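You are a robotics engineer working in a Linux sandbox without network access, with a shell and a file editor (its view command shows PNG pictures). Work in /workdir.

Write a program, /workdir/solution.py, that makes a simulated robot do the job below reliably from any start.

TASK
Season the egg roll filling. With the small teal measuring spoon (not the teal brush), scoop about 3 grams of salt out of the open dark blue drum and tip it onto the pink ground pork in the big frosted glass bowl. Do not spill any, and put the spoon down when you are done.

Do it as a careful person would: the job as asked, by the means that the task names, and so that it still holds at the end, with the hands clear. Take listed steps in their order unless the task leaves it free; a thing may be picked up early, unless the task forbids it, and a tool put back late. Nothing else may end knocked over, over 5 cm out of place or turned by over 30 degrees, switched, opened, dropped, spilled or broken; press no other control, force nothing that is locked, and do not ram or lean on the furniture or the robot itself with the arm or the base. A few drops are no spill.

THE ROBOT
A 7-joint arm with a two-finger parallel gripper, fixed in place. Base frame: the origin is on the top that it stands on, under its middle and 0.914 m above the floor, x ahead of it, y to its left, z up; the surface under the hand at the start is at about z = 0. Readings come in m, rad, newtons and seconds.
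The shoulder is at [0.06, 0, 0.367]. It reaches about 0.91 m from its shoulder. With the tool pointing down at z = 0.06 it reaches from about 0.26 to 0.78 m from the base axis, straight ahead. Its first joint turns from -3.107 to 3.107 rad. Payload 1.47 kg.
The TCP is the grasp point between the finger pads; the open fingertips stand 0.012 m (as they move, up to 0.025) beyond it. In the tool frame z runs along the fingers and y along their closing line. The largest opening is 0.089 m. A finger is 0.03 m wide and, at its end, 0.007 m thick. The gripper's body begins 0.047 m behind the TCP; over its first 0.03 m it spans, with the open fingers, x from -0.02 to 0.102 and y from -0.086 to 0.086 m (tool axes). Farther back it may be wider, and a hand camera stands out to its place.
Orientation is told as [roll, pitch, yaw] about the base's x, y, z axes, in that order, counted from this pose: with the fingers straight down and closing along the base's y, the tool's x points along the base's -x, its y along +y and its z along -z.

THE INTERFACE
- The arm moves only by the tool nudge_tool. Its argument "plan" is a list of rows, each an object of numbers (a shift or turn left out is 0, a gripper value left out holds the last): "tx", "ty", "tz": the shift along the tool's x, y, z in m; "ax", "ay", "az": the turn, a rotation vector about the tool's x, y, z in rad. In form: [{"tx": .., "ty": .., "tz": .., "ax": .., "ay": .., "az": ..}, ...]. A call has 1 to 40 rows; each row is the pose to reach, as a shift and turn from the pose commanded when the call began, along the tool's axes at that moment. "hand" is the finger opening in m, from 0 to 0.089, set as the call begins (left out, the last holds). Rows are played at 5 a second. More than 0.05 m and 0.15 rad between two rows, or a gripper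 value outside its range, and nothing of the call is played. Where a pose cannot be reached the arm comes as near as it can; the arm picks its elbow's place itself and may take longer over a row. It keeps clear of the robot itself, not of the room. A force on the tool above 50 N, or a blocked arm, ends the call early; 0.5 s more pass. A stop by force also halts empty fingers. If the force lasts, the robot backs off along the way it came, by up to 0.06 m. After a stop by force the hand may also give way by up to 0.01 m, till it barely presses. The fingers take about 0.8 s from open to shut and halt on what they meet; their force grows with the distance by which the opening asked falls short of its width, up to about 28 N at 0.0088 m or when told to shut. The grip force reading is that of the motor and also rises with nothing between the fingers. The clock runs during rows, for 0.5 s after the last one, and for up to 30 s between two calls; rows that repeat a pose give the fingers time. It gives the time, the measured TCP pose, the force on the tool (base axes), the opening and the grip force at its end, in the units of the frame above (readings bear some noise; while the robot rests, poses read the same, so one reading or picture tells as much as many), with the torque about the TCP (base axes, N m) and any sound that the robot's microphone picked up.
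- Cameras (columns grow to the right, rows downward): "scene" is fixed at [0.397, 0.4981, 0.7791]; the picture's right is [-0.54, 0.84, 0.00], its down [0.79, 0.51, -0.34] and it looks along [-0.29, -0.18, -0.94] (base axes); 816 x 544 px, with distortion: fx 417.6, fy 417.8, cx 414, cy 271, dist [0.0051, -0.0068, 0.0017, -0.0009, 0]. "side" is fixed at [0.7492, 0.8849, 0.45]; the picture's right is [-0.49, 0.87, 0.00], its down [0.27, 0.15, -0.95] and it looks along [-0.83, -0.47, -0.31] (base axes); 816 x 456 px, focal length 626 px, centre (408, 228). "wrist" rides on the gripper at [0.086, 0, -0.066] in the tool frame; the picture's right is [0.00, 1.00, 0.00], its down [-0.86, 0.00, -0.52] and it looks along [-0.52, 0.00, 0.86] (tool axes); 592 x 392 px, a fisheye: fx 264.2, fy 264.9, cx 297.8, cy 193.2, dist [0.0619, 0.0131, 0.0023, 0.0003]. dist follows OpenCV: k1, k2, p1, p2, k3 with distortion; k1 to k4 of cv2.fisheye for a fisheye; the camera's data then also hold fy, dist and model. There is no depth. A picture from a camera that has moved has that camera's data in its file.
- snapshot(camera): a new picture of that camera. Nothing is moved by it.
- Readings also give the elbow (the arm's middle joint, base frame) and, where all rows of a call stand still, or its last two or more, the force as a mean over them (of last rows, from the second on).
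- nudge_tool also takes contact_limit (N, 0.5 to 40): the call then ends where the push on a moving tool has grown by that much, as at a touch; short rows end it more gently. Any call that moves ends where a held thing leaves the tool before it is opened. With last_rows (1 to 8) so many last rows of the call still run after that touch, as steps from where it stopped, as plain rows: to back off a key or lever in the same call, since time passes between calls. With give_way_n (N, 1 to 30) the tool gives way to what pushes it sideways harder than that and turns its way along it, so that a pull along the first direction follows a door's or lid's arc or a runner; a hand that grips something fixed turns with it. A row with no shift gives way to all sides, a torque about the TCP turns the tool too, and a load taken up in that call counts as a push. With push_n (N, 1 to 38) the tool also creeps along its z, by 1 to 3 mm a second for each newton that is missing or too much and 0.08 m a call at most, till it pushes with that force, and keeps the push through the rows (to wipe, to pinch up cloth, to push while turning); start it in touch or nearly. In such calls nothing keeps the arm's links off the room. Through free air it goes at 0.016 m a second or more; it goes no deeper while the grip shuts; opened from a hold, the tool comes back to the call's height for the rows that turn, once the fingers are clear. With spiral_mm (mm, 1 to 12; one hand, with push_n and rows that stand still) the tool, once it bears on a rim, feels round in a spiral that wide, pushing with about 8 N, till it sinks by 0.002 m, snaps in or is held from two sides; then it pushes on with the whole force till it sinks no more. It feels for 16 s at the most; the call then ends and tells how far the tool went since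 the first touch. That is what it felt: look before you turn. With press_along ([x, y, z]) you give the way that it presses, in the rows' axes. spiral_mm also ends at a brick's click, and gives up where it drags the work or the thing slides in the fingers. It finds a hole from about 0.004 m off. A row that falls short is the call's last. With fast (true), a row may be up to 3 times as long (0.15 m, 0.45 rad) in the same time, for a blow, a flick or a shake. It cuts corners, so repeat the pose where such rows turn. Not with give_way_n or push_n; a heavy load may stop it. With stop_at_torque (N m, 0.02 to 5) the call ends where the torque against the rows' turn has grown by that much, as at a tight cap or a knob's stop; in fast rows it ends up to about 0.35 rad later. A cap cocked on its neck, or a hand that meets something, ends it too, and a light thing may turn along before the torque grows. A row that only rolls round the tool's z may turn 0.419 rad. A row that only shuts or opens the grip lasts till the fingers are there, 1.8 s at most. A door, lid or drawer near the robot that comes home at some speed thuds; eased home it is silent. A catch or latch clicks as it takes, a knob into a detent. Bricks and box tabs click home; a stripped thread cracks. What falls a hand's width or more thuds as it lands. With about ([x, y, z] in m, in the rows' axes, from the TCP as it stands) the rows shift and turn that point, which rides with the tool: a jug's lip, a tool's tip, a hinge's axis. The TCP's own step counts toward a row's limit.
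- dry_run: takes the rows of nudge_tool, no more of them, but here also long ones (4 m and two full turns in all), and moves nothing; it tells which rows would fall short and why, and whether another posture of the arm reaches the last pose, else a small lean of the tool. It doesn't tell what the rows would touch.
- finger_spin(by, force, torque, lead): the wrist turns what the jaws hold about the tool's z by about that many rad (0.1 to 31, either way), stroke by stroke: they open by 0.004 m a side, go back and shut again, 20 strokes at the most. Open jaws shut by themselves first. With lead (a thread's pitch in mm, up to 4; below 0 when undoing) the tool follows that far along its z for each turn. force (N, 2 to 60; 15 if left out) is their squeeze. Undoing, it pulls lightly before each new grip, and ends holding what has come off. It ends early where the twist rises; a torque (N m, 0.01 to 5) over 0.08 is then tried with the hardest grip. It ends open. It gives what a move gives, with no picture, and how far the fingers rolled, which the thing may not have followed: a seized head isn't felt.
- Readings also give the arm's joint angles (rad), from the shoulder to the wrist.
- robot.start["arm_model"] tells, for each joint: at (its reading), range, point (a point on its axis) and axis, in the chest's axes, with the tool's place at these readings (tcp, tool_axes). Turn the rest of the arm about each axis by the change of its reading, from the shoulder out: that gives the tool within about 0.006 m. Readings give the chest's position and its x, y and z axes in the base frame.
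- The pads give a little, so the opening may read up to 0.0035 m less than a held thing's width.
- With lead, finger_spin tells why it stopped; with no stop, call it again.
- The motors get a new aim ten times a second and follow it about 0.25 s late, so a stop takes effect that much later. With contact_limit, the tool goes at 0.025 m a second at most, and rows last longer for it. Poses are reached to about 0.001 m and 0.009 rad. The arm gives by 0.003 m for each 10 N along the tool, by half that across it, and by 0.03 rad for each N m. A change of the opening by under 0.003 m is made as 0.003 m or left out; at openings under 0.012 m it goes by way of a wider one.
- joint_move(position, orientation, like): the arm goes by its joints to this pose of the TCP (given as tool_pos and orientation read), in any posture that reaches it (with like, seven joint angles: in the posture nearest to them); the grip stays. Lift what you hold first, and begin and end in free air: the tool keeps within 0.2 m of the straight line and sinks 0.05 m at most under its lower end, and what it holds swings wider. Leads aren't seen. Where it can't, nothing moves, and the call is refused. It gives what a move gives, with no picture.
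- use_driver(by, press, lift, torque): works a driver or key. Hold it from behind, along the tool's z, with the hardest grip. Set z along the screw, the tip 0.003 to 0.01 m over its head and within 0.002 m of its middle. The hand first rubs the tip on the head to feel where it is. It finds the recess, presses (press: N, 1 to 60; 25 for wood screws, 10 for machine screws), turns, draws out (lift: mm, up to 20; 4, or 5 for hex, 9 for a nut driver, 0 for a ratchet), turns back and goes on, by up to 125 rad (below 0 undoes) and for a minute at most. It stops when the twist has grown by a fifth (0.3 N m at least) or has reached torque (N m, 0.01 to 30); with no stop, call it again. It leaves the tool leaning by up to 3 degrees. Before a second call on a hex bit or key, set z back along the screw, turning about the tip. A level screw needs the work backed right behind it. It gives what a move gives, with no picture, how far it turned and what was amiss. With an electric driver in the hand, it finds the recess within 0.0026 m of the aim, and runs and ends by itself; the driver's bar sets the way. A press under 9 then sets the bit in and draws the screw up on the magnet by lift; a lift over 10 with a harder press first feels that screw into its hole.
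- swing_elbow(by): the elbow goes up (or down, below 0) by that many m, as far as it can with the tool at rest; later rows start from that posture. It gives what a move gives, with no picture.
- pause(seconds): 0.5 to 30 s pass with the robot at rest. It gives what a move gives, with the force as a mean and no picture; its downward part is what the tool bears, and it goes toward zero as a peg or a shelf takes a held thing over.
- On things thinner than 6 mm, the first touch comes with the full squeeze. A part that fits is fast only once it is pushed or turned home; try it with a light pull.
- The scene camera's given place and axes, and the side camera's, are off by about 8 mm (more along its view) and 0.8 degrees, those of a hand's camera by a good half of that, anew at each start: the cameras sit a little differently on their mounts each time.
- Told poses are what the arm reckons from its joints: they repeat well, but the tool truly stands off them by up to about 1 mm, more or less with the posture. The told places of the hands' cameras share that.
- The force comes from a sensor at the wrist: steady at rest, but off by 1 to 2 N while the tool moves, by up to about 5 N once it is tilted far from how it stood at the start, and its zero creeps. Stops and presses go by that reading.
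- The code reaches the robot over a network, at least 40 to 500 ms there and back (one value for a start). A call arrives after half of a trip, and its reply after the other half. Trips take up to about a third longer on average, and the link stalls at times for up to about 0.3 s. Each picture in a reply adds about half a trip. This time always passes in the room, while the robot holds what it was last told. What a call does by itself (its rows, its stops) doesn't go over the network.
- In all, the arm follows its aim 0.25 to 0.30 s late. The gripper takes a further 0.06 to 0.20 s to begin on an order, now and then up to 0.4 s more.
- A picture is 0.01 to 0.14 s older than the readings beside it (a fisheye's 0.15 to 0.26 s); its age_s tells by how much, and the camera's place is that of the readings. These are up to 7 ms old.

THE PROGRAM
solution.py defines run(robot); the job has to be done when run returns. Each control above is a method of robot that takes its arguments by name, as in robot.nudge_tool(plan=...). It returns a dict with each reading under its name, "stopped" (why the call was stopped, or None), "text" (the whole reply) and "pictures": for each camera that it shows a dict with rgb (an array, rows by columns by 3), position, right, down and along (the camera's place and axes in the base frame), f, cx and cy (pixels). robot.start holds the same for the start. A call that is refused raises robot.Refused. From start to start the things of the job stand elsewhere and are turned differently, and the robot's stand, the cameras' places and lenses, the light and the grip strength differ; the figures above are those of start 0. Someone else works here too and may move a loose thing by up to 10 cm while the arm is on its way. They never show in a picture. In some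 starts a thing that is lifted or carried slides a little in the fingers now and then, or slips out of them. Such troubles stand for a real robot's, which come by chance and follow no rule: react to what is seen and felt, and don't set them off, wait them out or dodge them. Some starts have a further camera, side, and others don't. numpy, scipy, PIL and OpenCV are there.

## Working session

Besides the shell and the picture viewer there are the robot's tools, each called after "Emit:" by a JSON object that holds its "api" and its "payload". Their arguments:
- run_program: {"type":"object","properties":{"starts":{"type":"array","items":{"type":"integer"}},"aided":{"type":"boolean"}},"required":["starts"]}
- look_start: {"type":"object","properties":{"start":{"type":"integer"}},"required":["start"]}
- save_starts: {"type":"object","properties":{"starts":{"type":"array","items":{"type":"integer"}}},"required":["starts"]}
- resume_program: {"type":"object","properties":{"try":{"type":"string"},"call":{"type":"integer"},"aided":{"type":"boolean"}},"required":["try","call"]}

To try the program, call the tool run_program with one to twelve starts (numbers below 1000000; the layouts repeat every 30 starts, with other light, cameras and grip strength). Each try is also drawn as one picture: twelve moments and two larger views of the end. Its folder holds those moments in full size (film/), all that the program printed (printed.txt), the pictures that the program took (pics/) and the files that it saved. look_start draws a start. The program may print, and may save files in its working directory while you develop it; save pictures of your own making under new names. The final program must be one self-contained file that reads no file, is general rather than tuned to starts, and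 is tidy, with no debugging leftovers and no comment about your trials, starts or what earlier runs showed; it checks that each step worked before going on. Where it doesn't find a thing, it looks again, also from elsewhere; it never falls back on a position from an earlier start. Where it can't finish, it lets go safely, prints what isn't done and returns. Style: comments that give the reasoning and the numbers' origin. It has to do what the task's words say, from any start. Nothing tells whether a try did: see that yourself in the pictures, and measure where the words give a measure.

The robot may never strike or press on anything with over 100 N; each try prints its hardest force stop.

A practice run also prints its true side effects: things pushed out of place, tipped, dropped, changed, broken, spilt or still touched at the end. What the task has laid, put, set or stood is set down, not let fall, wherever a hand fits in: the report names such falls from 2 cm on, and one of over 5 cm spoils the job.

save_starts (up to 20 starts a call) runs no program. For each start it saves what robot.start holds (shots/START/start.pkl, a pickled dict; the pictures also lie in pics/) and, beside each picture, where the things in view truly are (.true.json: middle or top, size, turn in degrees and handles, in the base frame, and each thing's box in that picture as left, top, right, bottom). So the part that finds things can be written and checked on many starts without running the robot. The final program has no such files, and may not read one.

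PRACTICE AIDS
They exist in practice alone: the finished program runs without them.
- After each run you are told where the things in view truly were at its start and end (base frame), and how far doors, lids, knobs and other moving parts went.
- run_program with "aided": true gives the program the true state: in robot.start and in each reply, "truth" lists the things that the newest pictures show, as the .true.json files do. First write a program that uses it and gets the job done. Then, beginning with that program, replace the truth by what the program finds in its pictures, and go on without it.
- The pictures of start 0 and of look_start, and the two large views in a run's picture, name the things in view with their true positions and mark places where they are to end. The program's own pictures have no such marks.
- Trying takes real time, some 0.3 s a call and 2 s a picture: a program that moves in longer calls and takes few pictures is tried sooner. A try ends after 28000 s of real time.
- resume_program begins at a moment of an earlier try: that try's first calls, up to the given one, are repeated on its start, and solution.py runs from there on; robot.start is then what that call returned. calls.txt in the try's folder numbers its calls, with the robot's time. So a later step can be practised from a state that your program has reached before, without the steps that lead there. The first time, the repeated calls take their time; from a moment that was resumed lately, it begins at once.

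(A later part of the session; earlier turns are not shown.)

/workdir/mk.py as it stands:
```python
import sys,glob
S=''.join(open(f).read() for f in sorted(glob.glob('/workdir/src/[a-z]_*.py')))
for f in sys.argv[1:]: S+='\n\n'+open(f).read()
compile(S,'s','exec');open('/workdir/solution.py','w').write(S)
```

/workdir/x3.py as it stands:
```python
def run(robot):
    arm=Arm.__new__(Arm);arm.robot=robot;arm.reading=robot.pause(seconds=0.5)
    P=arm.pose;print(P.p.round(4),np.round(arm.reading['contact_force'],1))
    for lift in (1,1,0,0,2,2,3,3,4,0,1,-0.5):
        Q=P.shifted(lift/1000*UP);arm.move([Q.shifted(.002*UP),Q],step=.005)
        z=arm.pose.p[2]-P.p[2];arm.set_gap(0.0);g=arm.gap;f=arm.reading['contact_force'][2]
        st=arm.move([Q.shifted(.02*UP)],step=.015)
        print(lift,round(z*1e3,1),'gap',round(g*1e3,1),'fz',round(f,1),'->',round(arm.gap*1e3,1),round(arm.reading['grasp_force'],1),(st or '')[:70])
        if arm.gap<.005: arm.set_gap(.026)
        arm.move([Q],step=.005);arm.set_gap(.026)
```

Emit:
{"api": "resume_program", "payload": {"try": "runs/019_start60", "call": 140}}

```text
start 60: the program ran to its end; ended at 402 s after 63 calls; force stops 0; side effects: none; picture: runs/020_start60/film.png
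truly, at the start (base frame, m): teal measuring spoon middle [0.027, 0.458, 0.003], turned 39.0 degrees; salt drum middle [0.26, 0.46, 0.064], turned 0.0 degrees; frosted glass bowl middle [0.02, 0.676, 0.078], turned 0.0 degrees; teal pastry brush middle [-0.112, 0.391, 0.062], turned 109.0 degrees; brush cup middle [-0.105, 0.375, 0.038], turned 0.0 degrees; egg roll wrapper middle [0.041, 0.26, 0.005], its own corners [[-0.057, 0.177, 0.003], [0.12, 0.161, 0.005], [0.136, 0.339, 0.005], [-0.041, 0.355, 0.004]], 100% lying open; egg roll wrapper middle [0.043, 0.255, 0.004], its own corners [[-0.04, 0.158, 0.004], [0.137, 0.17, 0.004], [0.126, 0.348, 0.004], [-0.052, 0.336, 0.004]], 100% lying open; egg roll wrapper middle [0.038, 0.258, 0.003], its own corners [[-0.056, 0.172, 0.002], [0.121, 0.162, 0.002], [0.132, 0.34, 0.003], [-0.046, 0.35, 0.002]], 100% lying open; egg roll wrapper middle [0.044, 0.259, 0.002], its own corners [[-0.043, 0.165, 0.002], [0.135, 0.171, 0.001], [0.13, 0.349, 0.002], [-0.048, 0.343, 0.002]], 100% lying open; egg roll middle [0.237, 0.27, 0.018], turned 87.0 degrees; cornstarch lid middle [-0.245, 0.247, 0.148], turned 0.0 degrees; egg roll middle [0.282, 0.27, 0.018], turned 90.0 degrees; egg roll middle [0.327, 0.27, 0.018], turned 93.0 degrees; cornstarch canister middle [-0.245, 0.247, 0.076], turned 0.0 degrees; carrot piece middle [-0.149, 0.597, 0.02], turned 100.0 degrees; carrot piece middle [-0.136, 0.624, 0.023], turned 20.0 degrees
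truly, at the end (base frame, m): teal measuring spoon middle [0.384, 0.477, 0.003], turned -59.0 degrees; salt drum middle [0.26, 0.46, 0.064], turned 0.0 degrees; frosted glass bowl middle [0.02, 0.676, 0.078], turned 0.0 degrees; egg middle [0.502, 0.527, 0.025], turned -11.0 degrees; white plate middle [0.535, 0.568, 0.012], turned 0.0 degrees; egg middle [0.561, 0.529, 0.025], turned -43.0 degrees; egg roll middle [0.372, 0.27, 0.018], turned 96.0 degrees; egg roll middle [0.327, 0.27, 0.018], turned 93.0 degrees; steel tray middle [0.33, 0.27, 0.009], turned 0.0 degrees; egg roll middle [0.282, 0.27, 0.018], turned 90.0 degrees; egg roll middle [0.237, 0.27, 0.018], turned 87.0 degrees; kitchen scale middle [0.67, 0.3, 0.009], turned 0.0 degrees; garlic powder jar middle [0.285, 0.815, 0.056], turned 15.0 degrees; egg roll wrapper middle [0.044, 0.259, 0.002], its own corners [[-0.043, 0.165, 0.002], [0.135, 0.171, 0.001], [0.13, 0.349, 0.002], [-0.048, 0.343, 0.002]], 100% lying open; egg roll wrapper middle [0.041, 0.26, 0.005], its own corners [[-0.057, 0.177, 0.003], [0.12, 0.161, 0.005], [0.136, 0.339, 0.005], [-0.041, 0.355, 0.004]], 100% lying open; egg roll wrapper middle [0.043, 0.255, 0.004], its own corners [[-0.04, 0.158, 0.004], [0.137, 0.17, 0.004], [0.126, 0.348, 0.004], [-0.052, 0.336, 0.004]], 100% lying open
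truly, parts that move: kitchen scale tare button slides from 0 (shut) to 2 (open) mm: -0 at the start, -0 to -0 on the way, -0 at the end
[0.3957 0.4574 0.0286] [-2.1 -2.4 -0.3]
1 0.9 gap 15.1 fz -0.8 -> 0.0 14.3 stopped in row 2: the held thing left the tool; the commanded pose is 
1 0.8 gap 14.9 fz -0.5 -> 12.7 1.4 
0 -0.2 gap 14.9 fz 0.0 -> 14.9 20.0 
0 0.0 gap 14.9 fz -0.5 -> 14.9 19.8 
2 1.6 gap 14.4 fz -0.5 -> 14.4 20.2 
2 1.7 gap 14.4 fz -0.5 -> 14.4 19.5 
3 3.1 gap 14.4 fz -0.5 -> 14.4 20.2 
3 3.1 gap 14.4 fz -0.5 -> 14.4 19.5 
4 3.9 gap 14.4 fz -0.5 -> 14.4 20.0 
0 -0.1 gap 14.4 fz -0.3 -> 14.4 20.0 
1 1.5 gap 14.4 fz -0.6 -> 14.4 19.7 
-0.5 0.1 gap 14.9 fz -0.4 -> 0.0 16.1 stopped in row 2: the held thing left the tool; the commanded pose is
```

```bash
cd /workdir && sed -i 's/for lift in (1,1,0,0,2,2,3,3,4,0,1,-0.5)/for lift in (2.5,2.5,2.5,1,1,1,1,0,0,0,0,2.5,2.5)/' x3.py && python mk.py x3.py
```

```text
(no output)
```

Emit:
{"api": "resume_program", "payload": {"try": "runs/019_start60", "call": 140}}

```text
start 60: the program ran to its end; ended at 405 s after 66 calls; force stops 0; side effects: none; picture: runs/021_start60/film.png
truly, at the start (base frame, m): teal measuring spoon middle [0.027, 0.458, 0.003], turned 39.0 degrees; salt drum middle [0.26, 0.46, 0.064], turned 0.0 degrees; frosted glass bowl middle [0.02, 0.676, 0.078], turned 0.0 degrees; teal pastry brush middle [-0.112, 0.391, 0.062], turned 109.0 degrees; brush cup middle [-0.105, 0.375, 0.038], turned 0.0 degrees; egg roll wrapper middle [0.041, 0.26, 0.005], its own corners [[-0.057, 0.177, 0.003], [0.12, 0.161, 0.005], [0.136, 0.339, 0.005], [-0.041, 0.355, 0.004]], 100% lying open; egg roll wrapper middle [0.043, 0.255, 0.004], its own corners [[-0.04, 0.158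, 0.004], [0.137, 0.17, 0.004], [0.126, 0.348, 0.004], [-0.052, 0.336, 0.004]], 100% lying open; egg roll wrapper middle [0.038, 0.258, 0.003], its own corners [[-0.056, 0.172, 0.002], [0.121, 0.162, 0.002], [0.132, 0.34, 0.003], [-0.046, 0.35, 0.002]], 100% lying open; egg roll wrapper middle [0.044, 0.259, 0.002], its own corners [[-0.043, 0.165, 0.002], [0.135, 0.171, 0.001], [0.13, 0.349, 0.002], [-0.048, 0.343, 0.002]], 100% lying open; egg roll middle [0.237, 0.27, 0.018], turned 87.0 degrees; cornstarch lid middle [-0.245, 0.247, 0.148], turned 0.0 degrees; egg roll middle [0.282, 0.27, 0.018], turned 90.0 degrees; egg roll middle [0.327, 0.27, 0.018], turned 93.0 degrees; cornstarch canister middle [-0.245, 0.247, 0.076], turned 0.0 degrees; carrot piece middle [-0.149, 0.597, 0.02], turned 100.0 degrees; carrot piece middle [-0.136, 0.624, 0.023], turned 20.0 degrees
truly, at the end (base frame, m): teal measuring spoon middle [0.384, 0.48, 0.003], turned -63.0 degrees; salt drum middle [0.26, 0.46, 0.064], turned 0.0 degrees; frosted glass bowl middle [0.02, 0.676, 0.078], turned 0.0 degrees; egg middle [0.502, 0.527, 0.025], turned -11.0 degrees; white plate middle [0.535, 0.568, 0.012], turned 0.0 degrees; egg middle [0.561, 0.529, 0.025], turned -43.0 degrees; egg roll middle [0.372, 0.27, 0.018], turned 96.0 degrees; egg roll middle [0.327, 0.27, 0.018], turned 93.0 degrees; steel tray middle [0.33, 0.27, 0.009], turned 0.0 degrees; egg roll middle [0.282, 0.27, 0.018], turned 90.0 degrees; egg roll middle [0.237, 0.27, 0.018], turned 87.0 degrees; kitchen scale middle [0.67, 0.3, 0.009], turned 0.0 degrees; garlic powder jar middle [0.285, 0.815, 0.056], turned 15.0 degrees; egg roll wrapper middle [0.044, 0.259, 0.002], its own corners [[-0.043, 0.165,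 0.002], [0.135, 0.171, 0.001], [0.13, 0.349, 0.002], [-0.048, 0.343, 0.002]], 100% lying open; egg roll wrapper middle [0.041, 0.26, 0.005], its own corners [[-0.057, 0.177, 0.003], [0.12, 0.161, 0.005], [0.136, 0.339, 0.005], [-0.041, 0.355, 0.004]], 100% lying open; egg roll wrapper middle [0.043, 0.255, 0.004], its own corners [[-0.04, 0.158, 0.004], [0.137, 0.17, 0.004], [0.126, 0.348, 0.004], [-0.052, 0.336, 0.004]], 100% lying open
[0.3957 0.4574 0.0286] [-2.1 -2.4 -0.3]
2.5 2.9 gap 14.9 fz -0.7 -> 14.9 19.7 
2.5 1.9 gap 15.1 fz -0.4 -> 15.1 19.7 
2.5 2.6 gap 14.9 fz -0.7 -> 14.9 19.4 
1 1.3 gap 15.1 fz -0.6 -> 15.1 20.1 
1 0.4 gap 14.9 fz -0.5 -> 14.9 20.1 
1 0.7 gap 14.9 fz -0.5 -> 14.9 20.0 
1 1.4 gap 14.9 fz -0.1 -> 14.9 19.7 
0 0.1 gap 14.9 fz -0.3 -> 14.9 19.6 
0 -0.3 gap 14.9 fz 0.0 -> 14.9 19.7 
0 -0.1 gap 14.9 fz -0.3 -> 14.9 20.1 
0 0.2 gap 14.9 fz -0.3 -> 14.9 20.0 
2.5 2.6 gap 14.9 fz -0.7 -> 14.9 19.8 
2.5 2.9 gap 14.9 fz -0.5 -> 14.9 20.3
```

```bash
cd /workdir && wc -l src/*.py && cat src/a_head.py src/b_geom.py src/c_arm.py src/d_cam.py
```

```text
   12 src/a_head.py
   85 src/b_geom.py
  152 src/c_arm.py
  149 src/d_cam.py
   40 src/e_hand.py
  139 src/f_spoon.py
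  188 src/g_room.py
  230 src/h_plan.py
  457 src/i_job.py
 1452 total
from collections import namedtuple
from itertools import islice, product

import cv2
import numpy as np
from scipy import ndimage
from scipy.optimize import least_squares
from scipy.signal import fftconvolve
from scipy.spatial.transform import Rotation

rad = np.radians
UP = np.array([0.0, 0.0, 1.0])


class Trouble(Exception):
    """A step of the job failed in a way that trying again has not mended."""


# ------------------------------------------------------------------ geometry

class Pose:
    """A place p and axes R (as columns); a @ b is b given in the frame of a."""

    def __init__(self, p, R):
        self.p, self.R = np.asarray(p, float), np.asarray(R, float)

    def __matmul__(self, other):
        return Pose(self.p + self.R @ other.p, self.R @ other.R)

    def inv(self):
        return Pose(-self.R.T @ self.p, self.R.T)

    def apply(self, points):
        return np.asarray(points, float) @ self.R.T + self.p

    def shifted(self, by):
        return Pose(self.p + by, self.R)

    def at_height(self, z):
        return Pose([self.p[0], self.p[1], z], self.R)


def turn(vector):
    return Rotation.from_rotvec(vector).as_matrix()


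def turn_vector(R):
    return Rotation.from_matrix(R).as_rotvec()


def heading(azimuth):
    return np.array([np.cos(azimuth), np.sin(azimuth), 0.0])


def azimuth_of(v):
    return np.arctan2(v[1], v[0])


def wrap(angle):
    return (angle + np.pi) % (2 * np.pi) - np.pi


def level(xy, z):
    return np.array([xy[0], xy[1], z], float)


def apart(a, b):
    """Distance of two places as seen from above."""
    return float(np.hypot(a[0] - b[0], a[1] - b[1]))


def spoon_axes(azimuth, dip=0.0, roll=0.0):
    """x runs from the handle to the cup and dips below level; z is the way the cup opens."""
    return turn(UP * azimuth) @ turn([0, dip, 0]) @ turn([roll, 0, 0])


def tool_axes(azimuth, lean=0.0, roll=0.0):
    """Fingers down with the camera towards the azimuth; a lean points the fingers that way."""
    return turn(UP * azimuth) @ turn([roll, 0, 0]) @ turn([0, -lean, 0]) @ np.diag([1.0, -1, -1])


def fill_in(poses, step, turn_step):
    """The poses after the first, with as many between them as the two step sizes ask for."""
    dense = []
    for a, b in zip(poses, poses[1:]):
        swing = turn_vector(a.R.T @ b.R)
        n = max(1, int(np.ceil(max(np.linalg.norm(b.p - a.p) / step, np.linalg.norm(swing) / turn_step))))
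        shares = np.arange(1, n + 1)[:, None] / n
        dense += map(Pose, a.p + shares * (b.p - a.p), a.R @ turn(shares * swing))
    return dense


def plane_grid(centre, half, cell, z):
    """Points of a level square about the centre, indexed [x, y]."""
    steps = np.arange(-round(half / cell), round(half / cell) + 1) * cell
    x, y = np.meshgrid(centre[0] + steps, centre[1] + steps, indexing="ij")
    return np.stack([x, y, np.full_like(x, z)], -1)


# ------------------------------------------------------------------ the arm

TRAVEL = 0.41   # m: the bottle is 0.30 tall, and a move by the joints may sink by 0.05


class Kinematics:
    """The arm's own model, worked on many postures (rows of q) at once."""

    SPARE = 0.10   # rad kept from each joint's stop, as the arm picks its elbow a little otherwise
    STRAIGHT = 0.40   # rad: the elbow's reading at the arm's full stretch

    def __init__(self, start):
        model = start["arm_model"]
        chest = Pose(start["chest position"], np.array(start["chest axes"]).T)
        self.q0 = np.array(model["at"])
        self.low, self.high = np.array(model["range"]).T
        self.points = chest.apply(model["point"])
        axes = np.array(model["axis"]) @ chest.R.T
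        self.axes = axes / np.linalg.norm(axes, axis=1, keepdims=True)
        self.tool = chest @ Pose(model["tcp"], np.array(model["tool_axes"]).T)
        self.cross = np.array([np.cross(np.eye(3), a) for a in self.axes])
        self.shoulder = self.points[1]

    def forward(self, q):
        """Tool places, tool axes, and each joint's point and axis."""
        R, t = np.tile(np.eye(3), (len(q), 1, 1)), np.zeros((len(q), 3))
        points, axes = [], []
        for i, K in enumerate(self.cross):
            points.append(R @ self.points[i] + t)
            axes.append(R @ self.axes[i])
            angle = (q[:, i] - self.q0[i])[:, None, None]
            R = R @ (np.eye(3) + np.sin(angle) * K + (1 - np.cos(angle)) * (K @ K))
            t = points[-1] - R @ self.points[i]
        return R @ self.tool.p + t, R @ self.tool.R, np.stack(points, 1), np.stack(axes, 1)

    def solve(self, q, p, R, rounds, ease=0.0):
        """Damped least squares from q towards the poses (p, R): postures, and which got there.

        With ease, the spare joint is used to draw the arm to the middle of its ranges."""
        lever = 0.25   # m: makes a turn comparable with a shift
        middle, span = (self.high + self.low) / 2, (self.high - self.low) / 2
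        for i in range(rounds + 1):
            at, axes_now, points, axes = self.forward(q)
            error = np.hstack([p - at, lever * turn_vector(R @ axes_now.transpose(0, 2, 1))])
            size = np.linalg.norm(error, axis=1, keepdims=True)
            if i == rounds or (not ease and size.max() < 0.001):
                return q, size[:, 0] < 0.002
            error *= np.minimum(1, 0.08 / (size + 1e-9))
            J = np.concatenate([np.cross(axes, at[:, None] - points), lever * axes], 2)
            inverse = J @ np.linalg.inv(J.transpose(0, 2, 1) @ J + 1e-4 * np.eye(6))
            pull = -ease * (i < rounds - 3) * ((q - middle) / span) ** 3 * [1, 1, 6, 1, 1, 1, 1]
            error -= np.einsum("nji,nj->ni", J, pull)
            change = np.clip(np.einsum("nji,ni->nj", inverse, error) + pull, -0.4, 0.4)
            q = np.clip(q + change, self.low + self.SPARE, self.high - self.SPARE)

    def seeds(self, place):
        """Elbow-up postures facing the place, with the wrist wound in each of its ways."""
        facing = azimuth_of(place - self.shoulder)
        return np.array([[facing, 0.4, 0, 1.9, fore, 0.9, spin]
                         for fore in (-1.5, 0, 1.5) for spin in (-2.1, 0, 2.1)])

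    def trace(self, q, paths):
        """Follows each path from its own posture. Gives the postures [step, path, joint] and how
        freely each path is done: the least distance to a stop in rad, or -1 where it can't be."""
        paths = [fill_in(path, 0.04, 0.2) for path in paths]
        track, good = [q], np.ones(len(q), bool)
        for step in range(max(map(len, paths))):
            going = np.flatnonzero(good & [step < len(path) for path in paths])
            if not len(going):
                break
            poses = [paths[i][step] for i in going]
            new, there = self.solve(q[going], np.array([a.p for a in poses]), np.array([a.R for a in poses]), 8)
            good[going] = there & (np.abs(new - q[going]).max(1) < 0.9)
            q = q.copy()
            q[going] = new
            track.append(q)
        track = np.array(track)
        freedom = np.minimum(track - self.low, self.high - track)
        freedom[..., 3] = np.minimum(freedom[..., 3] + 0.15, track[..., 3] - self.STRAIGHT)
        return track, np.where(good, freedom[1:].min((0, 2), initial=9), -1.0)


class Arm:
    """Moves the tool through poses given in the base frame and keeps the latest readings."""

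    FINGERS_DOWN = np.diag([-1.0, 1, -1])   # the tool's axes at orientation zero

    def __init__(self, robot):
        self.robot = robot
        self.reading = robot.start
        self.model = Kinematics(robot.start)

    @property
    def pose(self):
        turned = Rotation.from_euler("xyz", self.reading["orientation"]).as_matrix()
        return Pose(self.reading["tool_pos"], turned @ self.FINGERS_DOWN)

    @property
    def joints(self):
        return np.array(self.reading["joint angles"])

    @property
    def gap(self):
        return self.reading["finger_gap"]

    def rows(self, poses):
        back = self.pose.inv()
        steps = [back @ pose for pose in poses]
        return [dict(zip(("tx", "ty", "tz", "ax", "ay", "az"), map(float, [*s.p, *turn_vector(s.R)])))
                for s in steps]

    def move(self, poses, step=0.04, turn_step=0.12, **options):
        """Goes through the poses, one step each 0.2 s. Gives why it was stopped, or None."""
        dense = fill_in([self.pose] + list(poses), step, turn_step)
        for first in range(0, len(dense), 40):
            self.reading = self.robot.nudge_tool(plan=self.rows(dense[first:first + 40]), **options)
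            if self.reading["stopped"]:
                return self.reading["stopped"]
        return None

    def is_at(self, pose, within=0.005):
        off = self.pose.inv() @ pose
        return np.linalg.norm(off.p) < within and np.linalg.norm(turn_vector(off.R)) < 8 * within

    def can_follow(self, poses):
        """The arm's own word on whether it gets through the poses from where it stands."""
        dense = fill_in([self.pose] + list(poses), 0.5, 0.8)
        try:
            answer = self.robot.dry_run(plan=self.rows(dense[:40]))
        except self.robot.Refused:
            return False
        return not answer.get("would fall short")

    def swing_to(self, pose, posture, splits=2):
        """Goes by the joints, high over the counter. Gives whether it got there.

        A flip of the wrist swings the tool too wide for one move, so it is made in halves."""
        turned = Rotation.from_matrix(pose.R @ self.FINGERS_DOWN.T).as_euler("xyz")
        try:
            self.reading = self.robot.joint_move(position=pose.p.tolist(), orientation=turned.tolist(),
                                                 like=posture.tolist())
        except self.robot.Refused:
            halfway = (self.joints + posture) / 2
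            (p,), (R,), _, _ = self.model.forward(halfway[None])
            between = Pose(p, R).at_height(max(p[2], TRAVEL + 0.05))
            return splits > 0 and self.swing_to(between, halfway, splits - 1) and self.swing_to(pose, posture, splits - 1)
        return self.is_at(pose, 0.01)

    def set_gap(self, gap):
        self.reading = self.robot.nudge_tool(plan=[{"tx": 0.0}] * 5, hand=gap)


# ------------------------------------------------------------------ pictures

class View:
    """A picture with its camera's model; mount corrects the told place of the camera."""

    def __init__(self, picture, mount=None):
        self.rgb = np.ascontiguousarray(picture["rgb"])
        u, _, vt = np.linalg.svd(np.column_stack([picture["right"], picture["down"], picture["along"]]))
        self.told = Pose(picture["position"], u @ vt)
        self.pose = self.told @ mount if mount else self.told
        self.focal = np.array([picture["f"], picture.get("fy", picture["f"])])
        self.middle = np.array([picture["cx"], picture["cy"]])
        self.fisheye = picture.get("model") == "fisheye"
        self.k = np.array(picture.get("dist", np.zeros(5)), float)
        self.usable = np.ones(self.rgb.shape[:2], np.uint8)
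        if self.fisheye:   # the corners beyond the lens's circle are black
            v, u = np.indices(self.usable.shape)
            self.usable[np.hypot(u - self.middle[0], v - self.middle[1]) > 1.08 * self.focal[0]] = 0

    def stretch(self, x):
        """The lens's radial factor at the squared angle (fisheye) or squared tangent x. The
        tangential terms of the fixed cameras are left out: these only tell where to look."""
        return np.polyval([*self.k[3::-1], 1] if self.fisheye else [self.k[4], self.k[1], self.k[0], 1], x)

    def pixels(self, points):
        local = (np.asarray(points, float) - self.pose.p) @ self.pose.R
        side = np.hypot(local[..., 0], local[..., 1]) + 1e-12
        out = np.arctan2(side, local[..., 2])
        out = out if self.fisheye else np.tan(np.minimum(out, 1.2))
        return local[..., :2] * (out * self.stretch(out ** 2) / side)[..., None] * self.focal + self.middle

    def rays(self, pixels):
        xy = (np.asarray(pixels, float) - self.middle) / self.focal
        seen = np.hypot(xy[..., 0], xy[..., 1]) + 1e-12
        out = seen
        for _ in range(10):
            out = seen / self.stretch(out ** 2)
        out = out if self.fisheye else np.arctan(out)
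        return np.concatenate([xy * (np.sin(out) / seen)[..., None], np.cos(out)[..., None]], -1) @ self.pose.R.T

    def on_plane(self, pixels, z):
        rays = self.rays(pixels)
        return self.pose.p + rays * ((z - self.pose.p[2]) / np.minimum(rays[..., 2:], -1e-3))

    def sample(self, points, image=None):
        """The picture (or an image made from it) at a 2-D array of points, and where that is valid."""
        uv = self.pixels(points).astype(np.float32)
        values = cv2.remap(self.rgb if image is None else image, uv, None, cv2.INTER_LINEAR)
        return values, cv2.remap(self.usable, uv, None, cv2.INTER_NEAREST) > 0

    def hide(self, solids, by=9):
        """Marks the outlines of convex solids (the hand, what it holds) as showing nothing."""
        hidden = np.zeros_like(self.usable)
        for points in solids:
            cv2.fillConvexPoly(hidden, cv2.convexHull(self.pixels(points).astype(np.int32)), 1)
        self.usable[cv2.dilate(hidden, np.ones((2 * by + 1,) * 2, np.uint8)) > 0] = 0

    @property
    def grey(self):
        return cv2.cvtColor(self.rgb, cv2.COLOR_RGB2GRAY)


def counter_matches(views):
    """For each pair of views (i, j), the pixels in both that show the same spots of the counter.

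    The views are laid flat on z = 0, where the counter's pattern can differ by a small shift only."""
    cell, half, search = 0.0015, 13, 10
    wide = half + search
    grid = plane_grid(np.mean([view.pose.p for view in views], 0), 0.55, cell, 0.0)
    flats, inner = [], []
    for view in views:
        flat, valid = view.sample(grid, view.grey)
        valid &= np.linalg.norm(grid - view.pose.p, axis=2) < 1.5 * view.pose.p[2]
        flats.append(flat)
        inner.append(ndimage.minimum_filter(valid, 2 * wide + 1, mode="constant")[::20, ::20])
    pairs = []
    for i, j in zip(*np.tril_indices(len(views), -1)):
        spots, shifts = [], []
        for x, y in np.argwhere(inner[i] & inner[j]) * 20:
            fit = cv2.matchTemplate(flats[j][x - wide:x + wide + 1, y - wide:y + wide + 1],
                                    flats[i][x - half:x + half + 1, y - half:y + half + 1], cv2.TM_CCOEFF_NORMED)
            u, v = np.unravel_index(fit.argmax(), fit.shape)
            if fit[u, v] < 0.8 or not (0 < u < 2 * search and 0 < v < 2 * search):
                continue
            before, after = np.array([fit[u - 1, v], fit[u, v - 1]]), np.array([fit[u + 1, v], fit[u, v + 1]])
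            bend = 2 * fit[u, v] - before - after
            if bend.min() > 0.04:   # a sharp peak, not a stretch of some edge
                spots.append(grid[x, y])
                shifts.append([*(np.array([u, v]) - search + (after - before) / (2 * bend)) * cell, 0])
        if spots:
            pairs.append((i, j, views[i].pixels(spots), views[j].pixels(np.add(spots, shifts))))
    return pairs


def align(views, mount, mount_free):
    """Corrects the views' poses till they agree on the counter, and gives the camera's mount.

    Each view may be off by the arm's 1 mm. With mount_free, a common part is fitted too: how
    the camera really sits on the hand, which is told to about 4 mm and 0.5 degrees only."""
    def ground(view, pixels):
        spots = view.on_plane(pixels, 0.0)
        reach = spots - view.pose.p
        slide = np.eye(3)[:2] - (reach[:, :2] / reach[:, 2:])[..., None] * UP
        swing = np.cross(np.eye(3), reach[:, None]).transpose(0, 2, 1)
        return spots[:, :2], np.concatenate([slide @ view.pose.R, slide @ swing @ view.pose.R], 2)

    n = len(views)
    common = [0.005] * 3 + [0.01] * 3 if mount_free else [1e-6] * 6
    prior = 1 / np.array(([0.0007] * 3 + [0.002] * 3) * n + common) ** 2
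    x = np.zeros((n + 1, 6))
    for scales in ((4, 3, 2, 1.5, 1), (1, 0.7, 0.5, 0.4, 0.4, 0.4)):   # mm; raised things drop out
        pairs = counter_matches(views)
        for scale in scales:
            H, g = np.diag(prior), prior * x.ravel()
            for i, j, in_i, in_j in pairs:
                (at_i, slope_i), (at_j, slope_j) = ground(views[i], in_i), ground(views[j], in_j)
                gap = at_i - at_j
                weight = 1 / (1 + (gap ** 2).sum(1) / (scale / 1000) ** 2) ** 2 / 0.001 ** 2
                J = np.concatenate([slope_i, -slope_j, slope_i - slope_j], 2)
                own = np.concatenate([np.arange(6) + 6 * k for k in (i, j, n)])
                H[np.ix_(own, own)] += np.einsum("n,nki,nkj->ij", weight, J, J)
                g[own] += np.einsum("n,nki,nk->i", weight, J, gap)
            x -= np.linalg.solve(H, g).reshape(-1, 6)
            for view, own in zip(views, x[:n] + x[n]):
                view.pose = view.told @ mount @ Pose(own[:3], turn(own[3:]))
    return mount @ Pose(x[n, :3], turn(x[n, 3:]))


def stereo_points(a, b):
    """Points of the surfaces that two views show, matched on a common downward image plane."""
    size, focal = 640, 250.0   # px: 52 degrees to each side at about the fisheye's own sharpness
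    base = b.pose.p - a.pose.p
    x = base / np.linalg.norm(base)
    y = np.cross(-UP, x) / np.linalg.norm(np.cross(UP, x))
    v, u = (np.indices((size, size)) - size / 2) / focal
    rays = u[..., None] * x + v[..., None] * y + np.cross(x, y)
    (left, valid), (right, valid_right) = (view.sample(view.pose.p + rays) for view in (a, b))
    spread = focal * np.linalg.norm(base)
    least, count = int(spread / a.pose.p[2]) - 5, 80   # from under the counter up to 0.3 m
    matcher = cv2.StereoSGBM_create(least, count, 5, P1=500, P2=3000, disp12MaxDiff=1, uniquenessRatio=8,
                                    speckleWindowSize=60, speckleRange=1, mode=cv2.STEREO_SGBM_MODE_HH)
    pad = ((0, 0), (least + count, 0), (0, 0))   # the matcher skips that many columns
    shift = matcher.compute(np.pad(left, pad), np.pad(right, pad))[:, least + count:] / 16
    rows, columns = np.indices(shift.shape)
    inner, inner_right = (ndimage.binary_erosion(m, iterations=4) for m in (valid, valid_right))
    valid = inner & (shift > max(least, 1)) & inner_right[rows, np.clip(columns - shift, 0, size - 1).astype(int)]
    return a.pose.p + rays[valid] * (spread / shift[valid])[:, None]
```

```bash
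cd /workdir && cat src/e_hand.py src/f_spoon.py
```

```text
# ------------------------------------------------------------------ shapes of hand and spoon

CAMERA = np.array([0.086, 0.0, -0.066])   # in the tool frame


def box(x, y, z, spacing=0.011):
    """Points on the faces of a box given by its three ranges."""
    sides = [np.linspace(lo, hi, max(2, int(np.ceil((hi - lo) / spacing)) + 1)) for lo, hi in (x, y, z)]
    points = np.stack(np.meshgrid(*sides, indexing="ij"), -1)
    face = np.ones(points.shape[:3], bool)
    face[1:-1, 1:-1, 1:-1] = False
    return points[face]


def fingertip(gap):
    """How far the fingertips stand beyond the TCP: 0.025 m shut, 0.012 m wide open."""
    return 0.025 - 0.013 * (gap / 0.089) ** 2


def finger_parts(gap):
    """Pad, knuckle and outer link of both fingers in the tool frame, as measured from the side."""
    tip, half = fingertip(gap), gap / 2
    parts = [box((-0.015, 0.015), (half, half + 0.008), (tip - 0.015, tip), 0.008),
             box((-0.015, 0.015), (half, half + 0.019), (tip - 0.072, tip - 0.015)),
             box((-0.006, 0.006), (half + 0.019, 0.056 + 0.35 * gap), (tip - 0.095, tip - 0.055))]
    return parts + [part * [1, -1, 1] for part in parts]


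def body_parts():
    """The rest of the hand in the tool frame: shell, rear box, camera, its bracket, and wrist."""
    around = np.array([heading(a) for a in np.arange(0, 2 * np.pi, np.pi / 10)])
    rounded = np.sign(around) * np.abs(around) ** 0.6
    shell = [rounded * [np.interp(z, (-0.157, -0.047), (0.039, 0.027)), 0.055, 0] + UP * z
             for z in np.linspace(-0.157, -0.047, 10)]
    wrist = [around * 0.043 + UP * z for z in np.arange(-0.27, -0.16, 0.015)]
    camera = box((-0.013, 0.013), (-0.016, 0.016), (-0.014, 0.014)) @ turn([0, rad(31), 0]) + [0.096, 0, -0.083]
    return [np.vstack(shell), box((-0.06, -0.03), (-0.02, 0.02), (-0.13, -0.087)), camera,
            np.linspace([0.04, 0, -0.13], [0.09, 0, -0.098], 6), np.vstack(wrist)]


# The spoon's frame: origin in the middle of the cup's rim, axes as in spoon_axes. The sizes are
# measured in close pictures; the handle's top lies in the plane of the rim.
CUP_RADIUS, CUP_DEPTH, HANDLE_END = 0.0155, 0.0125, 0.1145
REST_DIP = rad(-5)   # lying on the counter, it rests on the cup's bottom and the handle's end


def handle_width(back):
    return np.interp(back, (0.015, 0.106), (0.0104, 0.0166))


def spoon_outline():
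    """Points round the spoon's edge in its own frame, in order."""
    cup = [CUP_RADIUS * heading(a) for a in rad(np.arange(-150, 151, 10))]
    side = [[-back, handle_width(back) / 2, 0] for back in np.linspace(0.018, 0.102, 15)]
    end = [[-0.1062, 0, 0] + 0.0083 * heading(a) for a in rad(np.arange(90, 271, 20))]
    return np.vstack([cup, side, end, np.multiply(side[::-1], [1, -1, 1])])


OUTLINE = spoon_outline()
SPOON_BODY = np.vstack([OUTLINE[::2], OUTLINE[:31:3] * 0.7 - UP * 0.009, [-UP * CUP_DEPTH]])


# ------------------------------------------------------------------ seeing the spoon

def teal(view):
    """How far red lies below green and blue, in grey levels and as a share of the brightness.

    The spoon has a share of about 0.7, or 0.3 through the glass; grey things have about 0."""
    r, g, b = cv2.GaussianBlur(view.rgb.astype(np.float32), (0, 0), 0.7).transpose(2, 0, 1)
    excess = np.minimum(g, b) - r
    return excess, excess / (np.maximum(g, b) + 12)


def teal_edge_distance(view):
    """Pixels from the edge of teal things, below zero inside. The edge lies at half the excess."""
    excess, share = teal(view)
    strong = np.where(share > 0.22, excess, 0)
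    inside = (excess > 0.45 * cv2.dilate(strong, np.ones((5, 5)))) & (cv2.dilate(strong, np.ones((3, 3))) > 12)
    inside = ndimage.binary_fill_holes(inside)
    signed = ndimage.distance_transform_edt(~inside) - ndimage.distance_transform_edt(inside)
    return ndimage.gaussian_filter(signed - 0.5 * np.sign(signed), 0.7)


def fit_spoon(views, guess, slack):
    """Moves the spoon's outline onto the teal edges in the views.

    slack is how far it may be off the guess, along and about its own axes. Gives the pose and,
    for each view, the share of the outline in sight that lies on an edge."""
    fields = [teal_edge_distance(view) for view in views]
    seen = [view.sample(guess.apply(OUTLINE)[None])[1][0] for view in views]

    def pose_at(x):
        return guess @ Pose(x[:3] * slack[:3], turn(x[3:] * slack[3:]))

    def misses(x):
        points = pose_at(x).apply(OUTLINE)
        return [ndimage.map_coordinates(field, view.pixels(points[ok]).T[::-1], order=1, mode="nearest")
                for view, field, ok in zip(views, fields, seen)]

    def cost(x, scale):
        miss = np.concatenate(misses(x))
        return np.concatenate([miss / np.hypot(1, miss / scale), x])   # hidden stretches stop pulling

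    x = np.zeros(6)
    for scale in (12, 4, 1.2):   # px
        x = least_squares(cost, x, args=(scale,), diff_step=None, x_scale=1.0, max_nfev=30).x
    return pose_at(x), np.array([(np.abs(m) < 1.3).sum() / max(len(m), 0.6 * len(OUTLINE)) for m in misses(x)])


def spoon_shapes(view, z):
    """Poses at the height z where the view shows a teal patch of about the spoon's shape."""
    cell, half = 0.002, 0.075
    excess, share = teal(view)
    grid = plane_grid(view.pose.p, 0.7, cell, z)
    flat, valid = view.sample(grid, np.where(share > 0.18, excess, 0).astype(np.float32))
    flat *= valid
    patches, count = ndimage.label(flat > 25)
    found = []
    for index in range(1, count + 1):
        spots, weights = grid[patches == index], flat[patches == index]
        if not 0.0007 < len(spots) * cell ** 2 < 0.005:   # m2; the spoon covers 0.002
            continue
        middle = spots.mean(0)
        long_way = azimuth_of(np.linalg.svd(spots - middle, full_matrices=False)[2][0])
        near = view.sample(plane_grid(middle, half + 0.04, cell, z), excess)[0].clip(0, np.median(weights))
        best = (0, None)
        for azimuth in np.add.outer([0, np.pi], rad(np.arange(-6, 7, 3))).ravel() + long_way:
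            shape = np.zeros((2 * round(half / cell) + 1,) * 2, np.uint8)
            edge = ((OUTLINE + [0.05, 0, 0]) @ spoon_axes(azimuth).T)[:, 1::-1] / cell + len(shape) // 2
            cv2.fillPoly(shape, [np.rint(edge * 16).astype(np.int32)], 255, cv2.LINE_AA, 4)
            fit = cv2.matchTemplate(near, shape.astype(np.float32), cv2.TM_CCOEFF_NORMED)
            shift = (np.array(np.unravel_index(fit.argmax(), fit.shape)) - len(fit) // 2) * cell
            if fit.max() > best[0]:
                cup = level(middle[:2] + shift, z) + 0.05 * heading(azimuth)
                best = (fit.max(), Pose(cup, spoon_axes(azimuth, REST_DIP)))
        if best[0] > 0.55:
            found.append(best)
    return found


def find_spoon(views, heights=(0.01,)):
    """The pose of a spoon lying about level that at least two of the views agree on, or None.

    The brush is teal too, but has another outline and leans in its cup."""
    guesses = sorted((guess for view in views for z in heights for guess in spoon_shapes(view, z)),
                     key=lambda guess: -guess[0])
    tried, best = [], (0, None)
    for _, guess in guesses:
        if any(apart(guess.p, other.p) < 0.015 for other in tried) or len(tried) > 5:
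            continue
        tried.append(guess)
        pose, shares = fit_spoon(views, guess, np.array([0.01, 0.01, 0.01, 0.01, 0.03, 0.1]))
        clear = [view for view, share in zip(views, shares) if share > 0.75]
        if len(clear) >= 2 and np.sort(shares)[-2:].sum() > best[0]:
            best = (np.sort(shares)[-2:].sum(), fit_spoon(clear, pose, np.array([0.01] * 4 + [0.03, 0.1]))[0])
    return best[1]


def count_grains(view, spoon):
    """How many grains lie in the level cup, to about one grain.

    It is the mean of two counts that err in different ways: the bright spots of a grain's size
    (6 mm), and the area that isn't teal, of which each grain covers 24.4 mm2."""
    cell = 0.0003
    grid = plane_grid([0, 0], CUP_RADIUS + 0.004, cell, 0)
    from_rim = CUP_RADIUS - np.linalg.norm(grid, axis=2)
    flat, valid = view.sample(spoon.apply(grid))
    inside = valid & (from_rim > 0.001)
    red = flat[..., 0].astype(float)
    ratio = red / (flat[..., 1:].mean(2) + 5)
    bare = np.percentile(ratio[from_rim > 0.001], 15)   # the cup's own colour in this light
    white = (ratio - bare) / (1 - bare)
    area = ndimage.binary_opening(inside & (white > 0.55), iterations=3).sum() * cell ** 2
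    spots = -ndimage.gaussian_laplace(red * (from_rim > cell), 0.0012 / cell)
    near = np.linalg.norm(plane_grid([0, 0], 6, 1, 0), axis=2) <= 6
    peaks = (spots == ndimage.maximum_filter(spots, footprint=near)) & (spots > 0) & inside
    return (area / 24.4e-6 + (peaks & (ndimage.gaussian_filter(white, 2) > 0.75)).sum()) / 2
```

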